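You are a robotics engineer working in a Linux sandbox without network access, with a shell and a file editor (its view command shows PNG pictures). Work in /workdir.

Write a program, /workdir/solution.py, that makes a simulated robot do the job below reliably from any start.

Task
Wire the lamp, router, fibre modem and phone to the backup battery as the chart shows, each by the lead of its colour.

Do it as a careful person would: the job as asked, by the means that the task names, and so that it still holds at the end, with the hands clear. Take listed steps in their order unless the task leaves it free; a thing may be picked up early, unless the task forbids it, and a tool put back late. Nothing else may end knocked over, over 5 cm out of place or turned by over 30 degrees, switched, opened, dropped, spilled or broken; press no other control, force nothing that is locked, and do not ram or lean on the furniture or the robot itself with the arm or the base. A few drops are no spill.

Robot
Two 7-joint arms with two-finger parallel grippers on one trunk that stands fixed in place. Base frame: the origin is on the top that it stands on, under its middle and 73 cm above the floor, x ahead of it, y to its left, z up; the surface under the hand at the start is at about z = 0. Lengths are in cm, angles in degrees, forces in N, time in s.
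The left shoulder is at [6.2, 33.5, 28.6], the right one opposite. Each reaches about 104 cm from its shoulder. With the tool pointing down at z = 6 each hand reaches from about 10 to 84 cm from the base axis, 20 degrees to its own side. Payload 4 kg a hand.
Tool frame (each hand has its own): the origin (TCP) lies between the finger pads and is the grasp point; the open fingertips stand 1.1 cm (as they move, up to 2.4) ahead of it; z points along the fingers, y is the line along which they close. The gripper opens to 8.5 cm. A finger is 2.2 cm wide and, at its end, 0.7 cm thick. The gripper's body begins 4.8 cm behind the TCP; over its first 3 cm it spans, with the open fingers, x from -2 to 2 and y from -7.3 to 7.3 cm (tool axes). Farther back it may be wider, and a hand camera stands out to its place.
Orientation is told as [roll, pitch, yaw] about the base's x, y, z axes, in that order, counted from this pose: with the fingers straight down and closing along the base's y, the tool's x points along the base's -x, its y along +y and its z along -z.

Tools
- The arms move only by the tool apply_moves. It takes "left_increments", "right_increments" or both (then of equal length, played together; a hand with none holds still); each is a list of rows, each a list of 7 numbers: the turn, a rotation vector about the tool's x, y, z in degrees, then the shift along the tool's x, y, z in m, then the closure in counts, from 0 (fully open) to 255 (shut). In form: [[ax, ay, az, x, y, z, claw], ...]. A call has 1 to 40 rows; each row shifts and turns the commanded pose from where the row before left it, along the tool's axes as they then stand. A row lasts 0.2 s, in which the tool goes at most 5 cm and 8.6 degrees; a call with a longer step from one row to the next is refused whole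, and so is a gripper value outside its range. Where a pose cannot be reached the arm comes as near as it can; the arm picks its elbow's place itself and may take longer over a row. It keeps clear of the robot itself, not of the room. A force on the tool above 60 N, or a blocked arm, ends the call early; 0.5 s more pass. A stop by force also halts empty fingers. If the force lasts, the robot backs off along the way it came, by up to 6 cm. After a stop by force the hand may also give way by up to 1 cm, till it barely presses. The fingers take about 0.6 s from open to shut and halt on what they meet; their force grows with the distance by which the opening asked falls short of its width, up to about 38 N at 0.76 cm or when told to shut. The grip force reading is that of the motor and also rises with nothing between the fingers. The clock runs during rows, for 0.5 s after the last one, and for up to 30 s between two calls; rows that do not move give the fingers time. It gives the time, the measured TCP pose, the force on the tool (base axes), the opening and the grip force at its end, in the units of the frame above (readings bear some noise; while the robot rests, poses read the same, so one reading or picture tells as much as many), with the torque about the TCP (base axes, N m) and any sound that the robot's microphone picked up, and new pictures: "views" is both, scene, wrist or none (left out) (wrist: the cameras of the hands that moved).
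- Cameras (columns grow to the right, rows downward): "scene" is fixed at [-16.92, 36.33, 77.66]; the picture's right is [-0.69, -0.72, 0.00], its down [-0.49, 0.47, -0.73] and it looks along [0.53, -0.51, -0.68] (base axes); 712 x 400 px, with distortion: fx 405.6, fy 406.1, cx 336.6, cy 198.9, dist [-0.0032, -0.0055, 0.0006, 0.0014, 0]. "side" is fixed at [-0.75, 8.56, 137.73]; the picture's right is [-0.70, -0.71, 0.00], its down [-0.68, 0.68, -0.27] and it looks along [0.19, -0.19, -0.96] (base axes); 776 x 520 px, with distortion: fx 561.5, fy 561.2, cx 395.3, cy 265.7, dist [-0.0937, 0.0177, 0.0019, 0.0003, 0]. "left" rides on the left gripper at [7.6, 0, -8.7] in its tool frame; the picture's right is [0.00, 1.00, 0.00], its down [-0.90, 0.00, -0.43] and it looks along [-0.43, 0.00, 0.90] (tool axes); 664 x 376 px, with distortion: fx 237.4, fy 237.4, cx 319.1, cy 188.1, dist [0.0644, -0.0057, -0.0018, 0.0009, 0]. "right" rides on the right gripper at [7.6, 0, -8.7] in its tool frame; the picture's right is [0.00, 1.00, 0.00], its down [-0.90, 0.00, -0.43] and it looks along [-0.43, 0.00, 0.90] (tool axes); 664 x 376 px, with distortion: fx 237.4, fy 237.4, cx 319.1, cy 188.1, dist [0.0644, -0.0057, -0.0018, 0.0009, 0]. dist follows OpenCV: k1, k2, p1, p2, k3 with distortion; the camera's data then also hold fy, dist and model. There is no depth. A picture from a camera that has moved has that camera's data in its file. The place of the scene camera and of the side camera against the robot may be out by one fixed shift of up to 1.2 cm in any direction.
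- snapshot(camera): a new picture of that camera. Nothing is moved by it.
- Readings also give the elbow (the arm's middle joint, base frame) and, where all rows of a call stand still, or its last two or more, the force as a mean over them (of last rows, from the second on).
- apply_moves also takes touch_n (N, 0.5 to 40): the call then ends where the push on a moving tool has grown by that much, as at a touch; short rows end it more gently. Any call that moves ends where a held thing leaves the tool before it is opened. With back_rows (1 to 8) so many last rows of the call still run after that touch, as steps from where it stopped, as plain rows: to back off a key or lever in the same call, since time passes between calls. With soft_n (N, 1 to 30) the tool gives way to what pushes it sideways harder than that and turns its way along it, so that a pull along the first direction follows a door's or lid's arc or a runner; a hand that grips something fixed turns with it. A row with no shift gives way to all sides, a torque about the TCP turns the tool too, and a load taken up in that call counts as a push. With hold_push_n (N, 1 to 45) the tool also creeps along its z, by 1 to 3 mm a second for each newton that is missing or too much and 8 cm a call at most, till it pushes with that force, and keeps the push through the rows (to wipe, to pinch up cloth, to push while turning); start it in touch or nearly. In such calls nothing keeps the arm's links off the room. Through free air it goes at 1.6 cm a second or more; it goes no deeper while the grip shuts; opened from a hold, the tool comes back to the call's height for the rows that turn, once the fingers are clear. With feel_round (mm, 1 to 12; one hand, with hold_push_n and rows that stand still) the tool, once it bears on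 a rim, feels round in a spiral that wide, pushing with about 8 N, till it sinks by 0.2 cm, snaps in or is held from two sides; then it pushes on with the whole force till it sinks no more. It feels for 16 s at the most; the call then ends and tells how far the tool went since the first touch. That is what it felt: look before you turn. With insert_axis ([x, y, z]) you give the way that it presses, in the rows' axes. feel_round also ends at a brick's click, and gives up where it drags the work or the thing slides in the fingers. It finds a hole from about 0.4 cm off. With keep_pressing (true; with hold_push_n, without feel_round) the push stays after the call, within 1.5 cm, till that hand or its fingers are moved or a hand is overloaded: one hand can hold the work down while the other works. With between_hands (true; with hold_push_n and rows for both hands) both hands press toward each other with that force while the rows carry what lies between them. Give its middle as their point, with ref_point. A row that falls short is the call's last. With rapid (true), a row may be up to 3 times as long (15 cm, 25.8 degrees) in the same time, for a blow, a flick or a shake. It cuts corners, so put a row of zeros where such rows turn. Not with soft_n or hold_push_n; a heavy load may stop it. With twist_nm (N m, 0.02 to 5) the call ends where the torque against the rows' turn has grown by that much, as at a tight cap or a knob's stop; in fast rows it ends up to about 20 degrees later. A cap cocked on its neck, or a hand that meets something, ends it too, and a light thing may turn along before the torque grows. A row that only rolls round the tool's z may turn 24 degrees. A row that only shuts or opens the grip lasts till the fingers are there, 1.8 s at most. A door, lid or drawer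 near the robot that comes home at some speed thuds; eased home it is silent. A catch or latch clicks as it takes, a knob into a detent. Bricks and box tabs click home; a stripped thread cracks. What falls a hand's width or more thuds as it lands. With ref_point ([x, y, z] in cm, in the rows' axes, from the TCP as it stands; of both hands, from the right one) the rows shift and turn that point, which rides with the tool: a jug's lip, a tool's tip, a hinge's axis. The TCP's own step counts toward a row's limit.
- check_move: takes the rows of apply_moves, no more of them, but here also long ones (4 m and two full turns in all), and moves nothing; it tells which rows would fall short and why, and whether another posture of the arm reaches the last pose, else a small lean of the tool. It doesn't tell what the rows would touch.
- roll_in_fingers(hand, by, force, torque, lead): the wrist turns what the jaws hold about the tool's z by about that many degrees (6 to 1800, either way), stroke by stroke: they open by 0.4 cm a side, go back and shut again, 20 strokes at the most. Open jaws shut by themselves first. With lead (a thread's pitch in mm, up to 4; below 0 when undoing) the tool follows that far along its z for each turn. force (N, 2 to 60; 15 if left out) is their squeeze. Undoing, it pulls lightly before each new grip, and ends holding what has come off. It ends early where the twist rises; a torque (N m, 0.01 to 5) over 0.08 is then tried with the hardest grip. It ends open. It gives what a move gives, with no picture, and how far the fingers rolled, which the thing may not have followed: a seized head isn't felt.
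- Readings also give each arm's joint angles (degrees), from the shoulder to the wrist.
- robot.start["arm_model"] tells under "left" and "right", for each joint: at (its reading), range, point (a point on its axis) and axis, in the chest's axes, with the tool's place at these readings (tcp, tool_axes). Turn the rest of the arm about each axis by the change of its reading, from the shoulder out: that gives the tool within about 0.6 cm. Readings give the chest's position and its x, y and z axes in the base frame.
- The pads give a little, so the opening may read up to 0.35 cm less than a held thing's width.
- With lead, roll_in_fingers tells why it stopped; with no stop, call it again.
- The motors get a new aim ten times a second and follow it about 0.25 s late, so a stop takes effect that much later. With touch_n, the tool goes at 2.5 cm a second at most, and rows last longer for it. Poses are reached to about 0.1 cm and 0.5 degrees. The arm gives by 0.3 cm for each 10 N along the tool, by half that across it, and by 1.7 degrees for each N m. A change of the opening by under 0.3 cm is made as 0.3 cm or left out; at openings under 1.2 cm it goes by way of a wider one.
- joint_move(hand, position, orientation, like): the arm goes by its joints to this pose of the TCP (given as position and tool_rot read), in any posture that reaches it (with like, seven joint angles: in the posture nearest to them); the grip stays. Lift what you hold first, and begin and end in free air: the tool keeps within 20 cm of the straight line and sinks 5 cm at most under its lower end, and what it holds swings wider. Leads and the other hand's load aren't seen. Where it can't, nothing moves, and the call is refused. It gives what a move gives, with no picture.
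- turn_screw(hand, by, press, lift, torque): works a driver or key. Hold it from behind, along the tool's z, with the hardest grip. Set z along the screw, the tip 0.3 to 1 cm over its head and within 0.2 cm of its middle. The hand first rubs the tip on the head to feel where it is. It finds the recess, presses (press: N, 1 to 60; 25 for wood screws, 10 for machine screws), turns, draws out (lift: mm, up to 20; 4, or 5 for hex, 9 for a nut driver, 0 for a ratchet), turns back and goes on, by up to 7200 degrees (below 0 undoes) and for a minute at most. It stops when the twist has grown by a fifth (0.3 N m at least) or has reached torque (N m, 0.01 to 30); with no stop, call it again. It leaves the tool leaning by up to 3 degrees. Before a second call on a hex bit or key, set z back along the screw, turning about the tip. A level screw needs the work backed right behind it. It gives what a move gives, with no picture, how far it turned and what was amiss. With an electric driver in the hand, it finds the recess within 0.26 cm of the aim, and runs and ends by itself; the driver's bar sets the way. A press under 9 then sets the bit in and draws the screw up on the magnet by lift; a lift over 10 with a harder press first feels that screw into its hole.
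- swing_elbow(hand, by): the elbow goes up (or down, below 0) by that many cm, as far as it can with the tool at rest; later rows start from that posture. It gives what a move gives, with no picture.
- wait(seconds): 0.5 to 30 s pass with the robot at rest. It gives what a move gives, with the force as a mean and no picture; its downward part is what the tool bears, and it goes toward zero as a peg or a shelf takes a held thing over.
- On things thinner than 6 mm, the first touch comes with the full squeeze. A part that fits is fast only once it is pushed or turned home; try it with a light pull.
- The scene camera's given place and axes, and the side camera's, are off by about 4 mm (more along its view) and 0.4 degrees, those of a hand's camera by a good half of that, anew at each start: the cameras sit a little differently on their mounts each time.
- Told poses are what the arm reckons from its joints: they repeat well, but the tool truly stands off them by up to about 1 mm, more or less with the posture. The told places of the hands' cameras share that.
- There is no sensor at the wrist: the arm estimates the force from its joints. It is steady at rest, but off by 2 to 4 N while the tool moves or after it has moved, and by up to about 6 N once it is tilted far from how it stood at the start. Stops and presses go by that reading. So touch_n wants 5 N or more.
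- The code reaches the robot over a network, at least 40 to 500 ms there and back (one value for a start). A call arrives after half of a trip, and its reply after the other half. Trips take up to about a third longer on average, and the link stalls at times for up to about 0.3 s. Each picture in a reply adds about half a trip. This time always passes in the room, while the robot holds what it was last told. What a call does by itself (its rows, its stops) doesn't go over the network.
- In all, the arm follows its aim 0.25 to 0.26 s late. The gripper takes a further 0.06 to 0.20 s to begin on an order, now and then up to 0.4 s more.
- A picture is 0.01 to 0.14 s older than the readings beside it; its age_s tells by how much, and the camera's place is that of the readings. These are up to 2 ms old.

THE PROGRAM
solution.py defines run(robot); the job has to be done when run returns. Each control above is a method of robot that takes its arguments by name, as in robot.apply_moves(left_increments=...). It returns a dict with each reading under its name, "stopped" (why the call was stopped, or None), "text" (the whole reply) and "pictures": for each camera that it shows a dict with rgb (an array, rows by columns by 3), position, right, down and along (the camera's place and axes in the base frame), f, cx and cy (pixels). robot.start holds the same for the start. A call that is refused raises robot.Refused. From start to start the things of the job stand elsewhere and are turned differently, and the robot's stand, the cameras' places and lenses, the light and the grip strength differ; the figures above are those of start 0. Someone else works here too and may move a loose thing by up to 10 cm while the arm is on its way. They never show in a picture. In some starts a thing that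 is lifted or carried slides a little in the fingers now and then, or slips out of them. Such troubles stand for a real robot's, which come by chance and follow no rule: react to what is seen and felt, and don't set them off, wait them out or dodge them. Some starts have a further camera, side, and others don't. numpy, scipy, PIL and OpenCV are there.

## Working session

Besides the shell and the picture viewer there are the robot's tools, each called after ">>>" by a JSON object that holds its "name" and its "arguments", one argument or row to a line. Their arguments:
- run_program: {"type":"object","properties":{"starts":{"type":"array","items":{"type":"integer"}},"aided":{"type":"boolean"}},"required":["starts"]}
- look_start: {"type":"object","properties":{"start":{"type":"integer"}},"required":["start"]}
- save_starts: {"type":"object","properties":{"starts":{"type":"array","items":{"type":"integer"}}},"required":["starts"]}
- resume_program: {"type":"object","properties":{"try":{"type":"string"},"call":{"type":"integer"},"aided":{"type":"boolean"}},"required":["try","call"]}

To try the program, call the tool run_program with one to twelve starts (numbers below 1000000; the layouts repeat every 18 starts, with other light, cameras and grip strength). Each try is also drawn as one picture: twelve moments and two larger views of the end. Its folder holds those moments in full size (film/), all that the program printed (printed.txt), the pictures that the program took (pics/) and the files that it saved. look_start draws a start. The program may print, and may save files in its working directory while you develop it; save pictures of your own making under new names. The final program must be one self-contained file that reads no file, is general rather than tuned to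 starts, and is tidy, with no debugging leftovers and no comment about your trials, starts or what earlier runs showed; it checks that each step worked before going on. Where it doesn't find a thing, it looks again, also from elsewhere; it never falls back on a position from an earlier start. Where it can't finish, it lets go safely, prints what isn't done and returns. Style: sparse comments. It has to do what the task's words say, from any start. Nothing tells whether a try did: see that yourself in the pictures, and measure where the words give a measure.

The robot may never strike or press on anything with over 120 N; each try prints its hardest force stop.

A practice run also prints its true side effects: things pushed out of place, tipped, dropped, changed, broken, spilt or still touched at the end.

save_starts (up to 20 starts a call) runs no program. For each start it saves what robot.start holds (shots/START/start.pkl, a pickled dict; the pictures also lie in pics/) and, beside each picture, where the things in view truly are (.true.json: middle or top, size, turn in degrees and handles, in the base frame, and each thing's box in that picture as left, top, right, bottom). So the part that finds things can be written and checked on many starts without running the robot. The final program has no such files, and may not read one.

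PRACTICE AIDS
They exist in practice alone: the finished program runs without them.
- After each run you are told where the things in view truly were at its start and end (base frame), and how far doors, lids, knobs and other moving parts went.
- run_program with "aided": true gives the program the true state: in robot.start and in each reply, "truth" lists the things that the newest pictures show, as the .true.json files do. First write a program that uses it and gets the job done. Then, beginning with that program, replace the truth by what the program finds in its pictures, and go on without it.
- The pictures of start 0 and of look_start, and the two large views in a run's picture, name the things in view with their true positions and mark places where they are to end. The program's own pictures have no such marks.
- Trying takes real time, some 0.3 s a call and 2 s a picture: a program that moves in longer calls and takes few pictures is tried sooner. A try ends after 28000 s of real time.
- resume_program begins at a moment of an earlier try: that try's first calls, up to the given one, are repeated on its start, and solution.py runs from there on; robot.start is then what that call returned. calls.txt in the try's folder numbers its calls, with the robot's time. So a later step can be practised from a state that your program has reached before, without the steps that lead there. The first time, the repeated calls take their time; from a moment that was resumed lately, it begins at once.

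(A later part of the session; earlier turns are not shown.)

View /workdir/runs/034_start108/film.png

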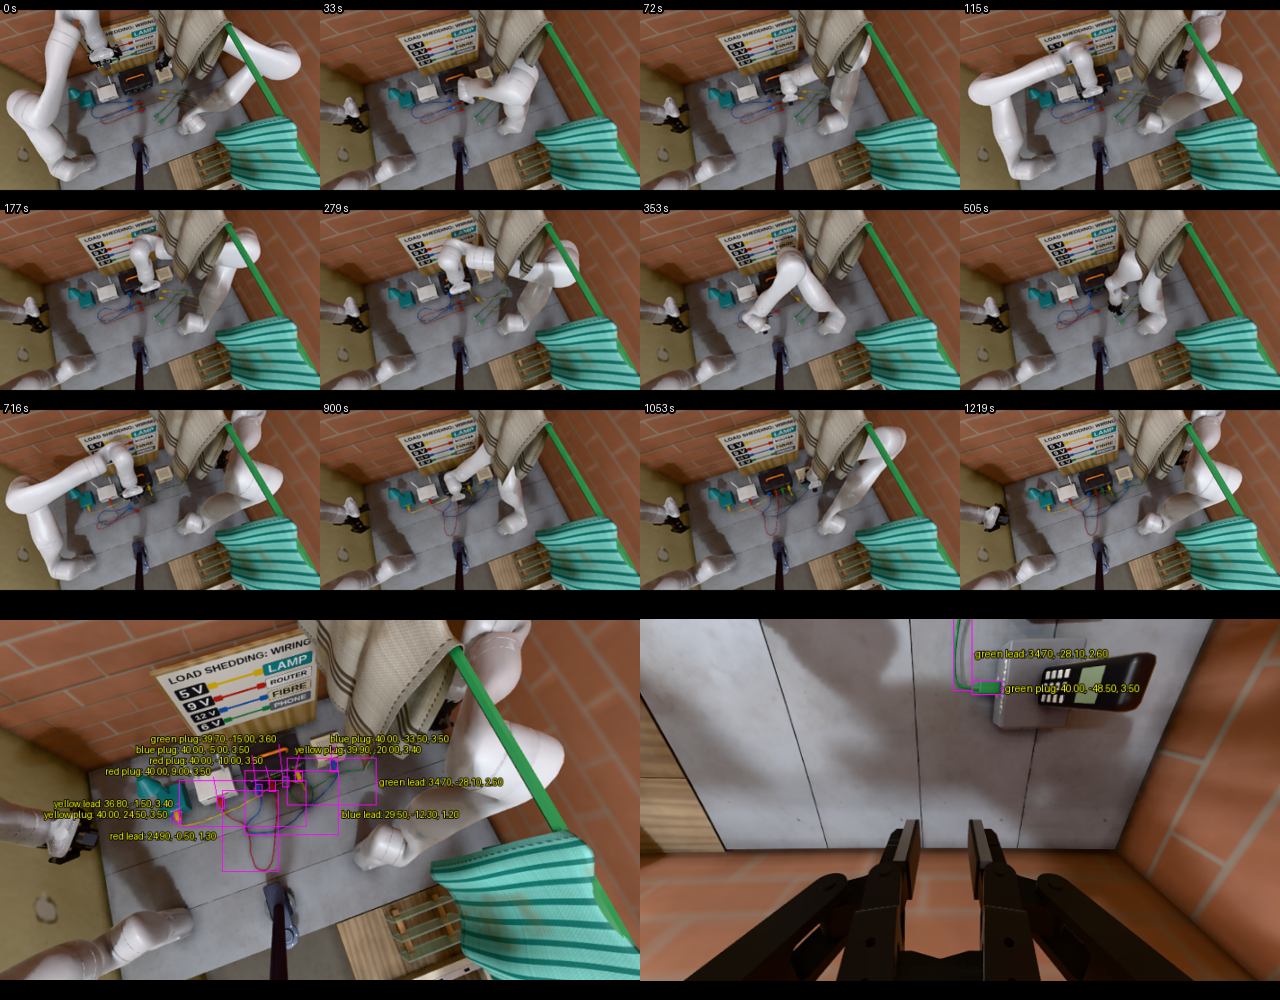

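```bash
cd /workdir; sed -n 420,900p solution.py
```

```text
        return -(points - self.middle) @ self.inward, (points - self.middle) @ self.along


def find_battery(views):
    """The row, from four evenly spaced collars that all views agree on."""
    step = 0.2
    xs, ys = np.arange(30, 62, step), np.arange(-45, 30, step)
    centres = grid(SOCKET_HEIGHT * UP, [0, 1, 0], [1, 0, 0], ys, xs)
    scores = [ndimage.maximum_filter(ring_score(view, centres, heading(90)), 3) for view in views]
    score = np.mean(scores, 0)
    best = (0.45, None)
    for yaw in np.arange(-16, 16.1, 1.0):
        comb = np.mean([np.roll(score, -np.round(s * heading(yaw + 90)[:2] / step).astype(int), (0, 1))
                        for s in OUTLETS], 0)
        i, j = np.unravel_index(comb.argmax(), comb.shape)
        if comb[i, j] > best[0]:
            best = (comb[i, j], Row([xs[i], ys[j]], yaw))
    return best[1]


def find_devices(views, row, count):
    """The sockets in the row beside the battery, from left to right."""
    step = 0.12
    centres = grid(row.at(0, 0, SOCKET_HEIGHT), row.along, row.inward, np.arange(-52, 52, step), np.arange(-2.5, 2.5, step))
    scores = np.sort([ndimage.maximum_filter(ring_score(view, centres, row.along, 12), 3) for view in views], 0)
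    score = ndimage.gaussian_filter(scores[-2:].mean(0), 0.7)
    aside = row.local(centres)[1]
    score[np.abs(aside) < OUTLETS[0] + 6] = 0
    found = []
    while len(found) < count and score.max() > 0.6:
        peak = np.unravel_index(score.argmax(), score.shape)
        found.append(centres[peak])
        score[np.abs(aside - aside[peak]) < 7] = 0
    return sorted(found, key=lambda point: -row.local(point)[1])


def sight_socket(view, socket, row, reach=0.7):
    """The pixel of a socket's middle, near where it is expected, or None."""
    offsets = np.linspace(-reach, reach, 41)
    centres = grid(socket, row.along, UP, offsets, offsets)
    score = ndimage.gaussian_filter(ring_score(view, centres, row.along, 14), 1.0, mode="nearest")
    peak = np.unravel_index(score.argmax(), score.shape)
    if score[peak] < 0.6 or min(peak) < 2 or max(peak) > len(offsets) - 3:
        return None
    weights = np.clip(score - 0.93 * score[peak], 0, None)
    return view.project(np.tensordot(weights, centres, 2) / weights.sum())


def adjust(pictures, sockets, row):
    """Fits the sockets and both hand cameras' mounts to all sightings; the first four are the battery's."""
    names = list(pictures)
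    mounts, sockets = np.zeros((len(names), 6)), np.array(sockets)
    for reach in (1.6, 0.5):
        sightings = []
        for k, name in enumerate(names):
            for picture in pictures[name]:
                view = View(picture, mounts[k])
                for i, socket in enumerate(sockets):
                    ray = socket - view.position
                    if np.linalg.norm(ray) < 36 and unit(ray) @ row.inward > 0.4:
                        pixel = sight_socket(view, socket, row, reach)
                        if pixel is not None:
                            sightings.append((k, picture, i, pixel))

        def misfit(x):
            cameras, points = x[:mounts.size].reshape(mounts.shape), x[mounts.size:].reshape(-1, 3)
            pixels = [View(picture, cameras[k]).project(points[i]) - pixel for k, picture, i, pixel in sightings]
            return np.r_[np.ravel(pixels) / 0.5, (cameras / [0.13, 0.13, 0.35, 0.15, 0.15, 0.15]).ravel(),
                         (points[:, 2] - SOCKET_HEIGHT) / 0.015, np.diff(points[:4, :2], 2, axis=0).ravel() / 0.02,
                         (points - sockets).ravel() / 2]

        fit = least_squares(misfit, np.r_[mounts.ravel(), sockets.ravel()], loss="soft_l1", f_scale=2.0, max_nfev=15)
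        mounts, sockets = fit.x[:mounts.size].reshape(mounts.shape), fit.x[mounts.size:].reshape(-1, 3)
    counts = np.bincount([sighting[2] for sighting in sightings], minlength=len(sockets))
    return dict(zip(names, mounts)), sockets, counts


COLOURS = ("yellow", "red", "blue", "green")


def tints(rgb, dark=0.55):
    """For each lead colour, how much of each pixel it covers: 0 to 1. Colours darker than dark count for less."""
    image = cv2.GaussianBlur(rgb.astype(np.float32), (0, 0), 0.6)
    top, low = image.max(2), image.min(2)
    plain = (top - low < 0.22 * top) & (top > 70) & (top < 245)
    cast = np.median(image[plain], 0) if plain.mean() > 0.03 else np.full(3, 80.0)
    image *= cast.mean() / cast
    r, g, b = image.transpose(2, 0, 1)
    top = np.maximum(image.max(2), dark * cast.mean()) + 12
    measures = {"yellow": (np.minimum(r, g) - b - 0.6 * np.abs(g - 0.8 * r), 0.14, 0.44),
                "red": (r - np.maximum(g, b), 0.20, 0.62),
                "blue": (b - np.maximum(r, g), 0.08, 0.42),
                "green": (g - np.maximum(r, b), 0.03, 0.33)}
    return {name: np.clip((excess / top - a) / (z - a), 0, 1) for name, (excess, a, z) in measures.items()}


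def chart_lines(flat):
    """The box (left, top, width, height) of each colour's line, where all four lie under each other."""
    found = []
    for tint in tints(flat).values():
        boxes = cv2.connectedComponentsWithStats((tint > 0.7).astype(np.uint8))[2][1:]
        found.append([box[:4] for box in boxes if 70 < box[2] < 300 and box[2] > 3.5 * box[3]])
    for boxes in itertools.product(*found):
        left, top, width, height = np.array(boxes).T
        gaps = np.diff(np.sort(top + height / 2))
        if max(np.ptp(left), np.ptp(left + width)) < 0.15 * width.mean() and gaps.min() > 0.7 * gaps.max():
            return dict(zip(COLOURS, boxes)), gaps.mean()
    return None, None


def strokes(patch):
    """A picture of print without its lighting."""
    patch = np.log(patch + 25)
    return patch - cv2.GaussianBlur(patch, (0, 0), 5)


def lettering(view, socket, row, above):
    """The word over a socket or the voltage under it, seen square on and cut to its letters."""
    half, heights, spacing = (4.1, np.arange(2.9, 1.3, -0.05), 11) if above else (2.3, np.arange(-1.2, -2.9, -0.05), 23)
    patch = view.sample(grey(view, 0.3), grid(socket, -row.along, UP, np.arange(-half, half, 0.05), heights), np.nan)
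    if np.isnan(patch).any():
        return None
    patch = strokes(patch)
    inked = patch.std(0) > 0.4 * np.percentile(patch.std(0), 85)
    runs = ndimage.label(ndimage.maximum_filter1d(inked, spacing))[0]
    columns = np.flatnonzero(inked & (runs == runs[len(runs) // 2]))
    return patch[:, max(columns[0] - spacing // 4, 0):columns[-1] + spacing // 4] if len(columns) > 20 else None


def likeness(tag, words, share):
    """How well the best view of a word, light on dark or the reverse, fits a tag over the first share of its length."""
    best = 0.0
    for word in words:
        whole = (0.0, 0.0)
        for scale in np.arange(0.7, 1.5, 0.02):
            sized = cv2.resize(word, None, fx=scale, fy=scale)
            rows, columns = sized.shape
            if rows <= tag.shape[0] and columns <= tag.shape[1]:
                fits = cv2.matchTemplate(tag, sized, cv2.TM_CCOEFF_NORMED)
                i, j = np.unravel_index(np.abs(fits).argmax(), fits.shape)
                part = (slice(rows // 7, -rows // 7), slice(columns // 14, int(share * columns)))
                fit = np.corrcoef(tag[i:i + rows, j:j + columns][part].ravel(), sized[part].ravel())[0, 1]
                whole = max(whole, (abs(fits[i, j]), abs(fit)))
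        best = max(best, whole[1])
    return best


def pairing(scores):
    """The best column for each row, and by how much that beats any other pairing."""
    rows = range(len(scores))
    ranked = sorted(itertools.permutations(rows), key=lambda columns: -scores[rows, columns].sum())
    return ranked[0], scores[rows, ranked[0]].sum() - scores[rows, ranked[1]].sum()


def read_chart(view, room, views):
    """How well each colour's tags on the chart match the labels of the outlets and of the devices, or None."""
    row, count = room.row, len(OUTLETS)
    flat = view.sample(view.rgb, grid(row.at(-20, 0, 0), -row.along, UP, np.arange(-45, 45, 0.1), np.arange(60, 0, -0.1)))
    lines, pitch = chart_lines(flat)
    if lines is None:
        return None
    flat = flat.astype(np.float32).mean(2)
    volts, names = [], []
    for socket in room.sockets:
        near = sorted(views, key=lambda other: np.linalg.norm(other.position - socket))
        near = list(itertools.islice((other for other in near if sight_socket(other, socket, row, 0.3) is not None), 4))
        for words, above in (volts, False), (names, True):
            words.append([word for other in near if (word := lettering(other, socket, row, above)) is not None])
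    outlets, devices = [], []
    for left, top, width, height in lines.values():
        band = flat[int(top + height / 2 - 0.5 * pitch):int(top + height / 2 + 0.5 * pitch)]
        volt, name = [strokes(cv2.resize(band[:, max(int(a), 0):int(b)], None, fx=55 / pitch, fy=55 / pitch))
                      for a, b in ((left - 0.75 * width, left), (left + width, left + 1.95 * width))]
        by_volts = np.array([likeness(volt, words, 0.5) for words in volts])
        outlets.append(by_volts[:count])
        devices.append(by_volts[count:] + [likeness(name, words, 0.95) for words in names[count:]])
    return np.array([outlets, devices])


PLUG_HALF = np.array([1.5, 0.8, 0.8])  # of the body; the pin stands out ahead of it and the boot behind
PIN = 1.0
LEAD = 54.0  # from the middle of one plug to that of the other
CABLE_HEIGHT = 0.4
MAP_STEP = 0.15
LYING = [1, 1, 0, 0, 0, 20]  # how far the pose of a plug that lies flat may stray in a fit


def tube(*rings):
    return np.array([[x, *(radius * heading(angle)[:2])] for x, radius in rings for angle in range(0, 360, 45)])


CORNERS = np.array(list(itertools.product((-1, 1), repeat=3)))
BODY = np.concatenate([CORNERS * (PLUG_HALF - 0.25 * (1 - unit(way))) for way in (CORNERS[1:] + 1.0)])
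BOOT, STUB = tube((-1.5, 0.42), (-2.5, 0.3)), tube((-2.5, 0.2), (-3.2, 0.2))


class Plug:
    """A plug's pose: middle, then roll, pitch and yaw of axes whose x runs along the pin."""

    def __init__(self, pose, filled=1.0, spilt=0.0):
        self.pose = np.array(pose, float)
        self.middle, self.yaw = self.pose[:3], self.pose[5]
        self.axes = Rotation.from_euler("xyz", self.pose[3:], degrees=True).as_matrix()
        self.filled, self.spilt = filled, spilt
        self.clear = filled - spilt > 0.5

    def place(self, points):
        return self.middle + np.asarray(points) @ self.axes.T

    def reversed(self):
        return Plug(self.pose * [1, 1, 1, -1, -1, 1] + [0, 0, 0, 0, 0, 180], self.filled, self.spilt)

    def rolled(self, angle):
        """The plug turned about its own axis, and raised as it rolls on the table."""
        rise = 0.55 * (np.abs(heading(angle)).sum() - 1)
        return Plug([*(self.middle + rise * UP), angle, *self.pose[4:]])

    def outside(self, view, pixels, parts=(BODY, BOOT, STUB)):
        """How many pixels each pixel lies outside the outline of the parts."""
        distances = []
        for part in parts:
            corners = view.project(self.place(part))
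            hull = corners[cv2.convexHull(corners.astype(np.float32), returnPoints=False)[:, 0]]
            normals = (np.roll(hull, -1, 0) - hull) @ [[0, -1], [1, 0]]
            normals /= np.linalg.norm(normals, axis=1, keepdims=True) + 1e-9
            distances.append((pixels @ normals.T - (normals * hull).sum(1)).max(1))
        return np.min(distances, 0)


def window(view, colour, plug, margin):
    """The pixels on and around a plug's body that no other colour hides, their tint, and pixels per cm."""
    scale = view.focal[0] / np.linalg.norm(plug.middle - view.position)
    corners = view.project(plug.place(BODY))
    low = np.maximum(corners.min(0) - margin * scale, 0).astype(int)
    high = np.minimum(corners.max(0) + margin * scale, view.rgb.shape[1::-1]).astype(int)
    v, u = np.mgrid[low[1]:max(high[1], low[1]), low[0]:max(high[0], low[0])].reshape(2, -1)
    pixels = np.c_[u, v].astype(float)
    keep = plug.outside(view, pixels, [BODY]) < margin * scale
    keep &= np.max([tint[v, u] for name, tint in view.tints.items() if name != colour], 0) < 0.5
    return pixels[keep], view.tints[colour][v, u][keep], scale


def fit_plug(views, colour, guess, spread):
    """The pose that best fits the colour's outline in the views; spread says how far each part may stray."""
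    guess, spread = np.array(guess, float), np.array(spread, float)
    free = np.flatnonzero(spread)

    def posed(x):
        pose = guess.copy()
        pose[free] += x[:len(free)] * spread[free]
        return Plug(pose)

    def misfit(x, windows, soft):
        plug = posed(x)
        out = [np.clip(0.5 - (plug.outside(view, pixels) - swell) / max(soft * scale, 2.5), 0, 1) - tint
               for view, (pixels, tint, scale), swell in zip(views, windows, x[len(free):])]
        return np.concatenate([*out, 1.5 * x])

    x = np.zeros(len(free) + len(views))
    for margin, soft in (1.1, 0.7), (0.4, 0.0):
        windows = [window(view, colour, posed(x), margin) for view in views]
        x = least_squares(misfit, x, args=(windows, soft), max_nfev=12, xtol=2e-3, ftol=1e-3).x
    plug, filled, spilt = posed(x), [], []
    for view in views:
        pixels, tint, scale = window(view, colour, plug, 0.8)
        filled += list(tint[plug.outside(view, pixels, [BODY]) < -0.1 * scale])
        spilt += list(tint[plug.outside(view, pixels) > 0.2 * scale])
    return Plug(plug.pose, np.mean(filled or [0.0]), np.mean(spilt or [1.0]))


def hidden(view, points):
    """Whether points are out of the picture, or where the fingers may be."""
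    u, v = np.moveaxis(view.project(points), -1, 0)
    return (v < 8) | (v > view.centre[1] + 0.1 * view.focal[1]) | (u < 8) | (u > view.rgb.shape[1] - 8)


def table_grid(row, z):
    return grid(row.at(0, 0, z), row.along, -row.inward, np.arange(-64, 64, MAP_STEP), np.arange(0.5, 46, MAP_STEP))


def blobs(view, colour, room):
    """Middles of the thick spots of a colour on the table."""
    points = table_grid(room.row, PLUG_HALF[2])
    masks = {name: (view.sample(tint, points) > 0.4).astype(np.uint8) for name, tint in view.tints.items()}
    own, disc = masks.pop(colour), cv2.getStructuringElement(cv2.MORPH_ELLIPSE, (7, 7))
    covered = cv2.morphologyEx(own, cv2.MORPH_CLOSE, disc) & cv2.dilate(np.max(list(masks.values()), 0), disc)
    depth = cv2.distanceTransform(own | covered, cv2.DIST_L2, 5) * MAP_STEP
    depth = cv2.GaussianBlur(depth, (0, 0), 2.5)
    found = []
    while depth.max() > 0.42 and len(found) < 6:
        middle = points[np.unravel_index(depth.argmax(), depth.shape)]
        depth[np.linalg.norm(points - middle, axis=-1) < 2.0] = 0
        pixel = view.project(middle[None])
        if (np.linalg.norm(middle - view.position) < 60
                and all(room.plug_in(i).outside(view, pixel) > 1 for i in room.seated)):
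            found.append(middle)
    return found


def foreign(view, colour, points):
    """How much of the other leads' colours shows at points."""
    return np.max([view.sample(view.deep_tints[other], points) for other in COLOURS if other != colour], 0)


def boot_shows(view, colour, plug, doubt):
    """How much of the colour there is where the boot should be; what other leads hide counts by the doubt."""
    points = plug.place([[[x, 0, 0] for x in np.linspace(-2.4, -1.8, 7)]])
    return np.maximum(view.sample(view.deep_tints[colour], points), doubt * foreign(view, colour, points)).mean()


def backwards(views, colour, plug):
    """How much more a plug's front looks like a boot than its rear."""
    return np.mean([boot_shows(view, colour, plug.reversed(), 0.6) - boot_shows(view, colour, plug, 0.6) for view in views])


def lying_plug(views, colour, middle):
    """The best fit of a plug that lies flat near a point."""
    def match(pose):
        plug = Plug(pose)
        inside = plug.place([[x, y, 0] for x in (-1.2, 0, 1.2) for y in (-0.5, 0.5)]
                            + [[x, 0, 0] for x in (-2, -2.6, -3.2)] * 2)
        outside = plug.place([[2.6, y, 0] for y in (-0.3, 0, 0.3)] + [[x, y, 0] for x in (-2.5, 0) for y in (-1.5, 1.5)])
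        return sum(view.sample(view.tints[colour], inside[None]).sum()
                   - view.sample(view.tints[colour], outside[None]).sum()
                   for view in views)

    guesses = [np.r_[middle + shift * heading(yaw), 0, 0, yaw]
               for yaw in range(-180, 180, 15) for shift in (-0.4, 0.3, 1.0)]
    plug = fit_plug(views, colour, max(guesses, key=match), LYING)
    return fit_plug(views, colour, plug.reversed().pose, LYING) if backwards(views, colour, plug) > 0.1 else plug


def find_plugs(views, colour, room):
    """The plugs of a colour that lie on the table, the clearest first."""
    fits = [lying_plug([view], colour, middle) for view in views for middle in blobs(view, colour, room)]
    plugs = []
    for plug in sorted(fits, key=lambda plug: plug.spilt - plug.filled):
        if (plug.clear or plug.filled > 0.75) and all(np.linalg.norm(plug.middle - other.middle) > 1.8 for other in plugs):
            plugs.append(plug)
    return plugs


def overhang(view, colour, plug, end):
    """Seen from behind and above, how far the body's front (1) or rear (-1) edge lies beyond where it should.

    Not a number where other leads hide the edge."""
    along, lines = np.arange(0.2, 3.0, 0.02), np.array([-0.3, 0.3] if end > 0 else [-0.58, 0.58])
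    forward, left, up = plug.axes.T
    points = grid(plug.middle + end * 0.73 * up, end * forward, left, along, lines)
    tint = ndimage.gaussian_filter1d(view.sample(view.deep_tints[colour], points), 2)
    bare = tint < 0.5 * np.maximum.accumulate(tint, 1).clip(0.3)
    bare[:, -1] = True
    edges = [edge for edge, cover in zip(bare.argmax(1), foreign(view, colour, points)) if cover[edge:edge + 8].max() < 0.3]
    return along[min(edges)] - 1.43 if edges else np.nan


def pin_ahead(view, colour, plug):
    """Whether a held plug shows no boot in front, and one behind unless another lead hides it."""
    return not overhang(view, colour, plug, 1) > 0.8 and boot_shows(view, colour, plug, 1.0) > 0.7


def sideways(view, colour, plug):
    """How far to its left the front half of a plug's top lies."""
    offsets = np.arange(-1.3, 1.31, 0.02)
    tint = view.sample(view.tints[colour],
                       grid(plug.place([0, 0, 0.6]), *plug.axes.T[:2], np.arange(0.2, 1.0, 0.1), offsets))
    return offsets @ tint.mean(1) / (tint.mean(1).sum() + 1e-6)


class LeadMap:
    """The leads from above, each place taken from the view that sees it best."""

    def __init__(self, views, room):
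        self.views, self.room = views, room
        points = table_grid(room.row, CABLE_HEIGHT)
        self.corner = np.array(room.row.local(points[0, 0]))
        best = self.best_view(points)
        self.tints = {colour: np.choose(best, [view.sample(view.tints[colour], points) for view in views])
                      for colour in COLOURS}
        self.any = (np.max(list(self.tints.values()), 0) > 0.4).astype(np.float32)

    def best_view(self, points):
        return np.argmin([np.linalg.norm(points - view.position, axis=-1) + 100 * hidden(view, points)
                          for view in self.views], 0)

    def read(self, layer, points, outside=0.0):
        cells = np.array([values - start for values, start in zip(self.room.row.local(points), self.corner)]) / MAP_STEP
        return ndimage.map_coordinates(layer, cells, order=1, cval=outside)

    def clutter(self, points):
        return self.read(self.any, points, 1.0).mean()

    def shows(self, colour, point):
        span = np.arange(-1.5, 1.6, 0.25)
        return self.read(self.tints[colour], grid(point, [1, 0, 0], [0, 1, 0], span, span)).max() > 0.4

    def follow(self, colour, point, yaw, length):
        """Points 0.5 cm apart along a cable, under others and across short gaps, for as far as it shows."""
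        turns, track, lost, seen = np.arange(-36, 37, 4), [], 0, 0
        while len(track) < 2 * length and lost < 5:
            ways = np.array([heading(yaw + turn) for turn in turns])
            ahead = point + np.multiply.outer([0.5, 0.8, 1.2, 1.6], ways)
            own, covered = self.read(self.tints[colour], ahead).mean(0), self.read(self.any, ahead).mean(0)
            best = np.argmax(own + 0.15 * covered - 0.005 * np.abs(turns))
            point, yaw = point + 0.5 * ways[best], yaw + 0.7 * turns[best]
            track.append(point)
            lost, seen = (0, len(track)) if own[best] > 0.2 else (lost + 1 - 0.7 * covered[best], seen)
        return track[:seen]

    def tracks_from(self, colour, point):
        """The cables of a colour that lead away from a point."""
        yaws = np.arange(0, 360, 4)
        ways = np.array([heading(yaw) for yaw in yaws])
        ring = self.read(self.tints[colour], point + np.multiply.outer([2.9, 3.3, 3.7], ways)).mean(0)
        ring = ndimage.gaussian_filter1d(ring, 1.0, mode="wrap")
        peaks = (ring > 0.2) & (ring == ndimage.maximum_filter1d(ring, 7, mode="wrap"))
        return [self.follow(colour, point + 2.5 * way, yaw, 28) for way, yaw in zip(ways[peaks], yaws[peaks])]

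    def track_from_socket(self, colour, socket):
        boot = self.room.plug_in(socket).place([-2.5, 0, 0])
        eye = self.views[self.best_view(boot)].position
        seen = eye + (boot - eye) * (eye[2] - CABLE_HEIGHT) / (eye[2] - boot[2])
        return self.follow(colour, seen, self.room.row.yaw + 180, LEAD - 2.5)

    def handles(self, colour, track, start=2.5):
        """Stretches of a track that begins so far from a plug: their clutter, pose and distance from that plug."""
        along = np.arange(-1.3, 1.4, 0.2)
        sides = [[x, side * y, 0] for x in along for y in np.arange(0.7, 1.9, 0.15) for side in (-1, 1)]
        middle = [[x, y, 0] for x in along for y in np.linspace(-0.75, 0.75, 11)]
        found = []
        for k in range(2, min(len(track) - 2, int(2 * (36 - start))), 2):
            way = track[k - 2] - track[k + 2]
            handle = Plug([*track[k][:2], CABLE_HEIGHT, 0, 0, bearing(way)])
            doubled = 2.5 * max(self.clutter(handle.place(middle)) - 0.38, 0)
            shared = 3 * sum(self.read(self.tints[other], handle.place(middle)).mean()
                             for other in COLOURS if other != colour)
            found.append((self.clutter(handle.place(sides)) + doubled + shared, handle, start + 0.5 * k))
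        return found


def hand_points(opening):
    """Points on the outside of the gripper, its camera and the wrist, in the tool's frame."""
    half = opening / 2
    depths = np.arange(2.4, -8.1, -0.8)
    known = [-8.0, -7.0, -2.7, -1.0, 2.4]
    wide = np.interp(depths, known, [6.0, 6.1 + 0.15 * opening, min(half + 3.25, 7.4), half + 1.5, half + 0.7])
    thick = np.interp(depths, known, [2.0, 2.0, 1.95, 1.2, 1.1])
    points = [[a * x, b * y, z] for x, y, z in zip(thick, wide, depths)
              for a in (-1, -0.5, 0, 0.5, 1) for b in (-1, -0.6, 0.6, 1)]
    for z in np.arange(-7.8, -31, -2.5):
        points += [heading(angle) * (3.75 if z > -15 else 4.6) + z * UP for angle in range(0, 360, 30)]
    points += itertools.product((6.0, 10.2), (-2.8, 0, 2.8), (-7.5, -10.0, -12.5))
    return np.array(points + list(itertools.product([-6.0], (-2, 0, 2), (-12.5, -14.5))))


class Room:
    """What the hands have to keep clear of."""

    def __init__(self, row, sockets, arms):
        self.row, self.sockets = row, sockets
        self.posts = [(arm.chain.shoulder[:2], 8.5) for arm in arms] + [(np.array([2.0, 0.0]), 6.0)]
        self.seated = set()

    def plug_in(self, socket, out=0.0):
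        """A plug in line with a socket, its body so far out from the face."""
        return Plug(np.r_[self.sockets[socket] - (PLUG_HALF[0] + out) * self.row.inward, 0, 0, self.row.yaw])

    def gap(self, points):
        """Roughly how far each point is from the nearest fixed thing."""
        (before, aside), z = self.row.local(points), points[..., 2]
        gaps = [np.maximum(before, z - 7.0),
                np.maximum.reduce([before, z - 10.0, np.abs(aside) - 11.0]),
                np.maximum(before + 4.5, z - 21.0),
                before + 19.0, 64.0 - np.abs(aside)]
        gaps += [np.linalg.norm(points[..., :2] - centre, axis=-1) - radius for centre, radius in self.posts]
        for i, socket in enumerate(self.sockets):
            beside = np.abs(aside - self.row.local(socket)[1])
            if i >= len(OUTLETS):
                gaps.append(np.maximum.reduce([before - 0.8, beside - 5.0, np.abs(z - 26.5) - 3.5]))
            if i in self.seated:
                gaps.append(np.maximum.reduce([before - 4.5, beside - 0.8, z - SOCKET_HEIGHT - 0.8]))
```

```bash
cd /workdir; sed -n 900,1300p solution.py
```

```text
                gaps.append(np.maximum.reduce([before - 4.5, beside - 0.8, z - SOCKET_HEIGHT - 0.8]))
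        return np.minimum.reduce(gaps)

    def clearance(self, poses, opening=OPEN):
        poses = np.array(poses)
        return self.gap(poses[:, None, :3] + hand_points(opening) @ axes_of(poses).transpose(0, 2, 1)).min()


class Survey:
    """Finds the sockets, calibrates the hand cameras on them and reads the chart."""

    def __init__(self, robot):
        self.left, self.right = self.arms = Arm(robot, "left"), Arm(robot, "right")
        self.pictures = {arm.name: [] for arm in self.arms}
        self.arm = self.left
        self.room = None

    def other(self, arm):
        return self.left if arm is self.right else self.right

    def bring(self, arm, poses, opening):
        """Parks the other hand and takes this one to the first pose of a path."""
        self.other(arm).park()
        self.arm = arm
        if opening < arm.width:
            arm.claw = claw_for(opening)
        arm.travel(poses, lambda path: self.room is None or self.room.clearance(path, min(opening, arm.width)) > 0.5)
        if abs(opening - arm.width) > 0.3:
            arm.jaws(opening)

    def look_from(self, arm, poses):
        """A view from the first of the poses that the arm can take, or None."""
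        for pose in poses:
            if (self.room is None or self.room.clearance([pose, overhead(pose)]) > 0.8) and arm.ease([pose]) > 0.3:
                try:
                    self.bring(arm, [pose], OPEN)
                    return arm.look()
                except Setback:
                    if arm.stopped or self.other(arm).stopped:
                        raise
        return None

    def peer(self, point, distance, z, yaw):
        """Adds a picture of a point in the row to those kept."""
        arm = self.left if self.room is None or self.room.row.local(point)[1] > 0 else self.right
        poses = (np.r_[point[:2] - distance * heading(yaw + turn)[:2], z, 0, -lean, yaw + turn]
                 for turn, lean in itertools.product((0, 15, -15, 30, -30), (20, 12, 6, 0)))
        view = self.look_from(arm, poses)
        if view is not None:
            self.pictures[arm.name].append(view.picture)

    def views(self):
        return [View(picture, arm.mount) for arm in self.arms for picture in self.pictures[arm.name]]

    def find_row(self):
        for x, middle in (30, -6), (26, 6), (30, -16):
            for y, yaw in (middle + 8, -15), (middle - 6, 10):
                self.peer(np.array([x, y]), 0, 22, yaw)
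            row = find_battery(self.views()[-2:])
            if row is not None:
                return row
        raise Setback("the battery was not found")

    def calibrate(self, sockets, row):
        """Fits the row and the cameras to the pictures kept, and tells whether every socket was seen enough."""
        mounts, sockets, counts = adjust(self.pictures, sockets, row)
        for arm in self.arms:
            arm.mount = mounts[arm.name]
        before, aside = row.local(sockets)
        yaw = row.yaw + np.degrees(np.arctan(np.polyfit(aside, before, 1)[0]))
        self.room = Room(Row(sockets[:len(OUTLETS)].mean(0), yaw), sockets, self.arms)
        return counts.min() >= 2

    def find_sockets(self, variant):
        """Sweeps along the row, then looks closely at every socket. Each variant looks from other places."""
        back, turn = [(2, 25), (1, -20), (0, 0)][variant]
        row = self.room.row if self.room else self.find_row()
        self.room = Room(row, row.outlets(), self.arms)
        for aside, yaw in (2, -25), (14, 30), (32, 25), (-32, -30), (-14, -40), (-2, 10):
            self.peer(row.at(0, aside, 0), 9 + back, 13 + back, row.yaw + yaw + np.sign(aside) * turn)
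        self.calibrate(row.outlets(), row)
        row = self.room.row
        devices = find_devices(self.views(), row, len(COLOURS))
        if len(devices) < len(COLOURS):
            raise Setback("not all devices were found")
        self.room = Room(row, row.outlets() + devices, self.arms)
        pairs = [row.at(0, side * SOCKET_PITCH, 0) for side in (1, -1)]
        for point in sorted(devices + pairs, key=lambda point: row.local(point)[1]):
            self.peer(point, 6.5 + back, 7.5, row.yaw + np.sign(row.local(point)[1]) * (5 + turn))
        if not self.calibrate(self.room.sockets, row):
            raise Setback("not all sockets were seen clearly")

    def read_wiring(self):
        """For each colour the numbers of its outlet and of its device's socket."""
        row, readings = self.room.row, []
        for before, z, aside in (8, 38, 16), (6, 41, 4), (12, 36, 22), (8, 34, 8):
            view = self.look_from(self.left, (row.pose(before, aside, z, lean, -1.2 * aside) for lean in (62, 55, 48)))
            scores = view and read_chart(view, self.room, self.views())
            if scores is None:
                continue
            readings.append(scores)
            by_outlet, by_device = np.mean(readings, 0)
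            (outlets, outlet_lead), (devices, device_lead) = pairing(by_outlet), pairing(by_device)
            rows = range(len(COLOURS))
            if (outlet_lead > 0.08 and by_outlet[rows, outlets].min() > 0.75
                    and device_lead > 0.4 and by_device[rows, devices].min() > 1.35):
                return {colour: (outlet, len(OUTLETS) + device)
                        for colour, outlet, device in zip(COLOURS, outlets, devices)}
        raise Setback("the chart could not be matched to the labels")

    def survey(self):
        for tries_left in 2, 1, 0:
            try:
                self.find_sockets(tries_left)
                return self.read_wiring()
            except TROUBLES:
                if not tries_left:
                    raise


TIP = 2.43  # from the TCP to the fingertips when they hold a plug
STANDOFF = PIN + 1.8
HOVER = 10.5
LEANS = (11, 8)  # enough to keep the wrist off the devices
HOME = 0.3  # a seated plug seems to stand out less than this
PUSHES = (28, 40, 40)
ROUNDS = 56
REACH_OF_LEAD = 48.5
CLOSE = 8.0  # a plug this near to the row is in the way of those to be seated
LOW, ABOVE_CABLES = 0.1, 0.55

# lean and bank tilt the hand along and across the plug, turn swaps its sides, back moves it toward the boot,
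# floor is the fingertips' height over the table.
Style = collections.namedtuple("Style", "lean bank turn back floor opening", defaults=(0, 0, 0.2, LOW, 3.4))
TILTS = [(lean, bank, turn) for bank in (0, 14, -14, 24, -24) for lean in (0, -15, 15, 30) for turn in (0, 180)]
UPRIGHT = [Style(lean, opening=opening) for lean in LEANS for opening in (3.4, 2.6)]
BANKED = [Style(lean, side * bank, opening=2.6) for bank in (7, 14, 20) for side in (1, -1) for lean in LEANS]
PINCHES = [Style(*tilt, back=0, floor=0, opening=2.0) for tilt in TILTS if abs(tilt[1]) < 20]
Plan = collections.namedtuple("Plan", "kind colour socket plug style arm route")


def cheapest(entries, count):
    return [item for _, item in sorted(entries, key=lambda entry: entry[0])[:count]]


def drawn_back(pose, by):
    return shifted(pose, -by * axes_of(pose)[:, 2])


def grip_pose(plug, style):
    plug = plug.rolled(style.bank)
    hand = Rotation.from_euler("xyz", [plug.pose[3:], [0, -style.lean, style.turn]], degrees=True)
    pose = np.r_[plug.place([-style.back, 0, 0]), (hand[0] * hand[1]).as_euler("xyz", degrees=True)]
    axes = axes_of(pose)
    lowest = pose[2] + (CORNERS * [1.1, style.opening / 2 + 0.7, 0] @ axes[2]).min()
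    return drawn_back(pose, TIP - min((style.floor - lowest) / axes[2, 2], 0.6))


class Hold:
    """How a plug sits in the fingers."""

    def __init__(self, pose, plug, style):
        axes, plug = axes_of(pose), plug.rolled(style.bank)
        self.offset = (plug.middle - pose[:3]) @ axes * [1, 0, 1]
        self.axes = axes.T @ plug.axes

    def plug_at(self, pose):
        axes = axes_of(pose)
        return Plug(np.r_[pose[:3] + axes @ self.offset,
                          Rotation.from_matrix(axes @ self.axes).as_euler("xyz", degrees=True)])

    def pose_for(self, plug, yaw):
        """The hand's pose that puts the plug there, with its yaw counted near the one given."""
        axes = plug.axes @ self.axes.T
        pose = np.r_[plug.middle - axes @ self.offset, Rotation.from_matrix(axes @ DOWN).as_euler("xyz", degrees=True)]
        pose[5] = yaw + wrap(pose[5] - yaw)
        return pose


def painted(view, points, colours=COLOURS):
    return np.max([view.sample(view.tints[colour], points[None])[0] for colour in colours], 0) > 0.5


def crowding(views, colour, plug, style):
    """The share of the fingers' places beside a plug that leads take up, and of its top that they cover."""
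    along = np.linspace(-1.3, 1.3, 9) - style.back
    beside = plug.place([[x, side * y, -0.5] for x in along for side in (-1, 1)
                         for y in np.arange(1.0, style.opening / 2 + 0.9, 0.2)])
    above = plug.place([[x, y, 1.0 if abs(x) < 1.5 else 0.4] for x in along for y in (-0.4, 0, 0.4)])
    view = min(views, key=lambda view: unit(plug.middle - view.position)[2] + 2 * hidden(view, plug.middle))
    others = [other for other in COLOURS if other != colour]
    own = painted(view, beside, [colour]) & (plug.outside(view, view.project(beside)) > 2.0)
    return (own | painted(view, beside, others)).mean(), painted(view, above, others).mean()


def uncrowded(views, colour, plug, style):
    beside, above = crowding(views, colour, plug, style)
    return above < 0.06 and (beside < 0.03 or style.floor > LOW) and plug.clear and plug.spilt < 0.3


def fingers_fit(pose, style, neighbours):
    """Whether the open fingers stay off the other plugs."""
    points = pose[:3] + hand_points(style.opening) @ axes_of(pose).T
    return all((np.abs((points - other.middle) @ other.axes) - PLUG_HALF - [0.7, 0, 0]).max(1).min() > 0.25
               for other in neighbours)


class Planner(Survey):
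    """Looks over the leads and works out how to take the next plug."""

    def __init__(self, robot):
        super().__init__(robot)
        self.wiring = {}
        self.table, self.plugs, self.map = [], {}, None
        self.laid = {}  # by colour: the socket that a plug was on its way to, and where it was put down
        self.tried = []  # ways and grips that have not brought a plug away, each with its place

    def times(self, what, place, within=0.8):
        return sum(tried == what and np.linalg.norm(at - place) < within for tried, at in self.tried)

    def forget(self, place):
        self.tried = [(what, at) for what, at in self.tried if np.linalg.norm(at - place) > 1.5]

    def ends(self, colour):
        return [socket for socket in self.wiring[colour] if socket in self.room.seated]

    def open_ends(self, colour):
        return [socket for socket in self.wiring[colour] if socket not in self.room.seated]

    def before(self, plug):
        return self.room.row.local(plug.middle)[0]

    def look_over(self, arm, aside):
        row = self.room.row
        for before, z, lean in (13, 28, -14), (10, 26, 2):
            view = self.look_from(arm, (row.pose(before, aside, z, lean, arm.side * yaw) for yaw in (0, 20, -20, 40, -40)))
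            if view is not None:
                self.table.append(view)
        if not self.table:
            raise Setback("the table could not be looked over")
        self.plugs = {colour: find_plugs(self.table, colour, self.room)[:len(self.open_ends(colour))]
                      for colour in COLOURS if self.open_ends(colour)}
        self.map = LeadMap(self.table, self.room)

    def search(self, colour):
        """Looks from the sides as well while a loose plug of the colour is not seen clearly."""
        for arm in self.arm, self.other(self.arm):
            if sum(plug.clear for plug in self.plugs[colour]) < len(self.open_ends(colour)):
                self.look_over(arm, 26 * arm.side)

    def pairs(self, colour):
        """The loose plugs with their sockets, the one to take first in front.

        The left plug of a lead's loop goes to the left socket, as the cable would curl otherwise."""
        plugs = sorted(self.plugs[colour], key=lambda plug: (not plug.clear, self.before(plug)))
        sockets = sorted(self.open_ends(colour), key=lambda socket: self.room.row.local(self.room.sockets[socket])[1])
        meant, place = self.laid.get(colour, (None, None))
        if meant in sockets:
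            plugs.sort(key=lambda plug: np.linalg.norm(plug.middle - place))
            sockets.sort(key=lambda socket: socket != meant)
        elif len(plugs) == 2 and np.cross(plugs[0].axes[:, 0] + plugs[1].axes[:, 0],
                                          plugs[0].middle - plugs[1].middle)[2] > 0:
            sockets.reverse()
        return list(zip(plugs, sockets))

    def tethered(self, colour, poses):
        """Whether the lead is long enough for the hand to take these poses."""
        return all(np.linalg.norm(pose[:3] - self.room.plug_in(socket).middle) < REACH_OF_LEAD
                   for pose in poses for socket in self.ends(colour))

    def routes(self, colour, start, end):
        """Ways to carry a plug between two poses that keep clear of the row and within the lead's length.

        Low ways come first: there a cable slides out from under others, where it would lift them from above."""
        row = self.room.row
        for height, retreat in itertools.product((8.5, 13, 19), (0, 4)):
            lifted, above = [
                raised(shifted(pose, -row.inward * np.clip(10 - row.local(pose[:3])[0], 0, 2 + retreat)), height)
                for pose in (drawn_back(start, 4), end)]
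            route = [drawn_back(start, 4), lifted, shifted((lifted + above) / 2, -row.inward * retreat), above, end]
            if self.tethered(colour, route[1:]) and self.room.clearance(between(route[:-1], 2.0, 10.0), 1.6) > 0.4:
                yield route

    def carrier(self, colour, plug, style, goal):
        """The arm and the route that take a plug to a goal most easily, or None."""
        pose = grip_pose(plug, style)
        end = Hold(pose, plug, style).pose_for(goal, pose[5])
        best = (0.15, None)
        for arm in self.arm, self.other(self.arm):
            if min(arm.ease([pose]), arm.ease([end])) > best[0]:
                for route in self.routes(colour, pose, end):
                    ease = arm.ease([drawn_back(pose, HOVER), pose, *route])
                    if ease > 0.5:
                        return arm, route
                    if ease > best[0]:
                        best = (ease, (arm, route))
        return best[1]

    def fits(self, plug, style):
        """Whether this grip is new for the place, and the hand has room for it."""
        pose = grip_pose(plug, style)
        others = [other for plugs in self.plugs.values() for other in plugs
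                  if np.linalg.norm(other.middle - plug.middle) > 1.2]
        return (not self.times(style, plug.middle) and fingers_fit(pose, style, others)
                and self.room.clearance([drawn_back(pose, by) for by in np.linspace(0, HOVER, 6)], style.opening) > 0.25)

    def clutter(self, plug):
        span = np.arange(-3.5, 3.6, 0.25)
        return self.map.clutter(plug.place(grid(np.zeros(3), [1, 0, 0], [0, 1, 0], span, span)))

    def free_spots(self, colour, socket, plug):
        """Bare places to lay down a plug, first those from which it can go straight to its socket."""
        row, spots = self.room.row, []
        for before, aside, share in itertools.product(range(9, 24, 2), range(-30, 31, 3), (0, 0.5, 1)):
            spot = Plug(np.r_[row.at(before, aside, PLUG_HALF[2]), 0, 0, plug.yaw + share * wrap(row.yaw - plug.yaw)])
            move = np.linalg.norm(spot.middle - plug.middle)
            if move > 5:
                spots.append((200 * self.clutter(spot) + 0.4 * move + 0.2 * abs(aside) + 2 * share, spot))
        spots = cheapest(spots, 40)
        goal = self.room.plug_in(socket, STANDOFF)
        good = list(itertools.islice((spot for spot in spots if self.carrier(colour, spot, UPRIGHT[0], goal)), 4))
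        return [Plug(raised(spot.pose, plug.middle[2])) for spot in good + spots[:5]]

    def tug_spots(self, colour, handle, distance, plug):
        """Places for a stretch of cable, so far from its plug, that trail the plug onto bare table."""
        row, spots = self.room.row, []
        for before, aside in itertools.product(range(12, 31, 2), range(-36, 37, 3)):
            place = row.at(before, aside, CABLE_HEIGHT)
            way, move = plug - place, np.linalg.norm(place - handle.middle)
            if move > 5 and all(np.linalg.norm(place - self.room.plug_in(end).middle) < LEAD - distance - 4
                                for end in self.ends(colour)):
                spot = Plug([*place, 0, 0, bearing(way)])
                trailed = Plug(shifted(spot.pose, min(distance, np.linalg.norm(way)) * spot.axes[:, 0]))
                spots.append((200 * self.clutter(trailed) + 50 * self.clutter(spot) + 0.3 * move
                              + 0.04 * abs(wrap(spot.yaw - handle.yaw)) + 2 * max(CLOSE + 2 - self.before(trailed), 0)
                              + 2 * max(distance + 6 - np.linalg.norm(way), 0), spot))
        return cheapest(spots, 8)

    def aside_spots(self, colour, handle):
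        """Places beside a stretch of cable that do not pull it tight."""
        def length(spot):
            return sum(np.linalg.norm(spot.middle - self.room.plug_in(end).middle) for end in self.ends(colour))

        spots = [Plug(shifted(handle.pose, shift * handle.axes[:, 1])) for shift in (6, -6, 4, -4)]
        return [spot for spot in spots if length(spot) < max(LEAD - 7, length(handle)) and self.before(spot) > 5]

    def plan_direct(self, colour, socket, plug):
        for style in UPRIGHT + BANKED + [style._replace(floor=ABOVE_CABLES) for style in UPRIGHT + BANKED[:4]]:
            if uncrowded(self.table, colour, plug, style) and self.fits(plug, style):
                if way := self.carrier(colour, plug, style, self.room.plug_in(socket, STANDOFF)):
                    return Plan("direct", colour, socket, plug, style, *way)

    def plan_shift(self, kind, colour, socket, plug, styles, find_spots):
        spots = None
        for style in styles:
            if self.fits(plug, style) and any(arm.ease([grip_pose(plug, style)]) > 0.3 for arm in self.arms):
                spots = find_spots() if spots is None else spots
                for spot in spots:
                    if way := self.carrier(colour, plug, style, spot):
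                        return Plan(kind, colour, socket, plug, style, *way)

    def plan_move(self, colour, socket, plug):
        for floor in LOW, ABOVE_CABLES:
            if uncrowded(self.table, colour, plug, Style(0, floor=floor, opening=2.6)):
                styles = (Style(*tilt, floor=floor, opening=2.6) for tilt in TILTS if floor == LOW or abs(tilt[1]) < 20)
                if plan := self.plan_shift("move", colour, socket, plug, styles,
                                           lambda: self.free_spots(colour, socket, plug)):
                    return plan

    def plan_free(self, colour, socket, place, own):
        """Pulls a plug clear by one of its own cable's handles, or moves aside a cable that lies on it."""
        options = [(60 * clutter + 0.7 * distance, (colour, handle, distance)) for clutter, handle, distance in own]
        for other in COLOURS:
            if other != colour and self.map.shows(other, place):
                options += [(60 * clutter + distance + 4, (other, handle, distance))
                            for track in self.map.tracks_from(other, place)
                            for clutter, handle, distance in self.map.handles(other, track[:20])]
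        options = [(cost + 6 * self.times("pinch", option[1].middle, 2.5), option) for cost, option in options]
        for held, handle, distance in cheapest(options, 12):
            if held == colour:
                plan = self.plan_shift("tug", held, socket, handle, PINCHES,
                                       lambda: self.tug_spots(held, handle, distance, place))
            else:
                plan = self.plan_shift("tug", held, None, handle, PINCHES, lambda: self.aside_spots(held, handle))
            if plan:
                self.tried.append(("pinch", handle.middle))
                return plan

    def plan_tug(self, colour, socket, plug):
        track = self.map.follow(colour, plug.place([-2, 0, 0]), plug.yaw + 180, 28)
        tracks = [track] if plug.clear and len(track) > 6 else self.map.tracks_from(colour, plug.middle)
        return self.plan_free(colour, socket, plug.middle,
                              [handle for track in tracks for handle in self.map.handles(colour, track)])

    def plan(self, colour):
        """Straight to the socket if possible; else the plug is first moved, or freed from the cables.

        A plug close before the row goes first, as the seated plugs would later be in its way.
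        One that is not seen at all is looked for at the end of the cable from its seated twin."""
        pairs = self.pairs(colour)
        urgent = any(self.before(plug) < CLOSE for plug, _ in pairs[:1])
```

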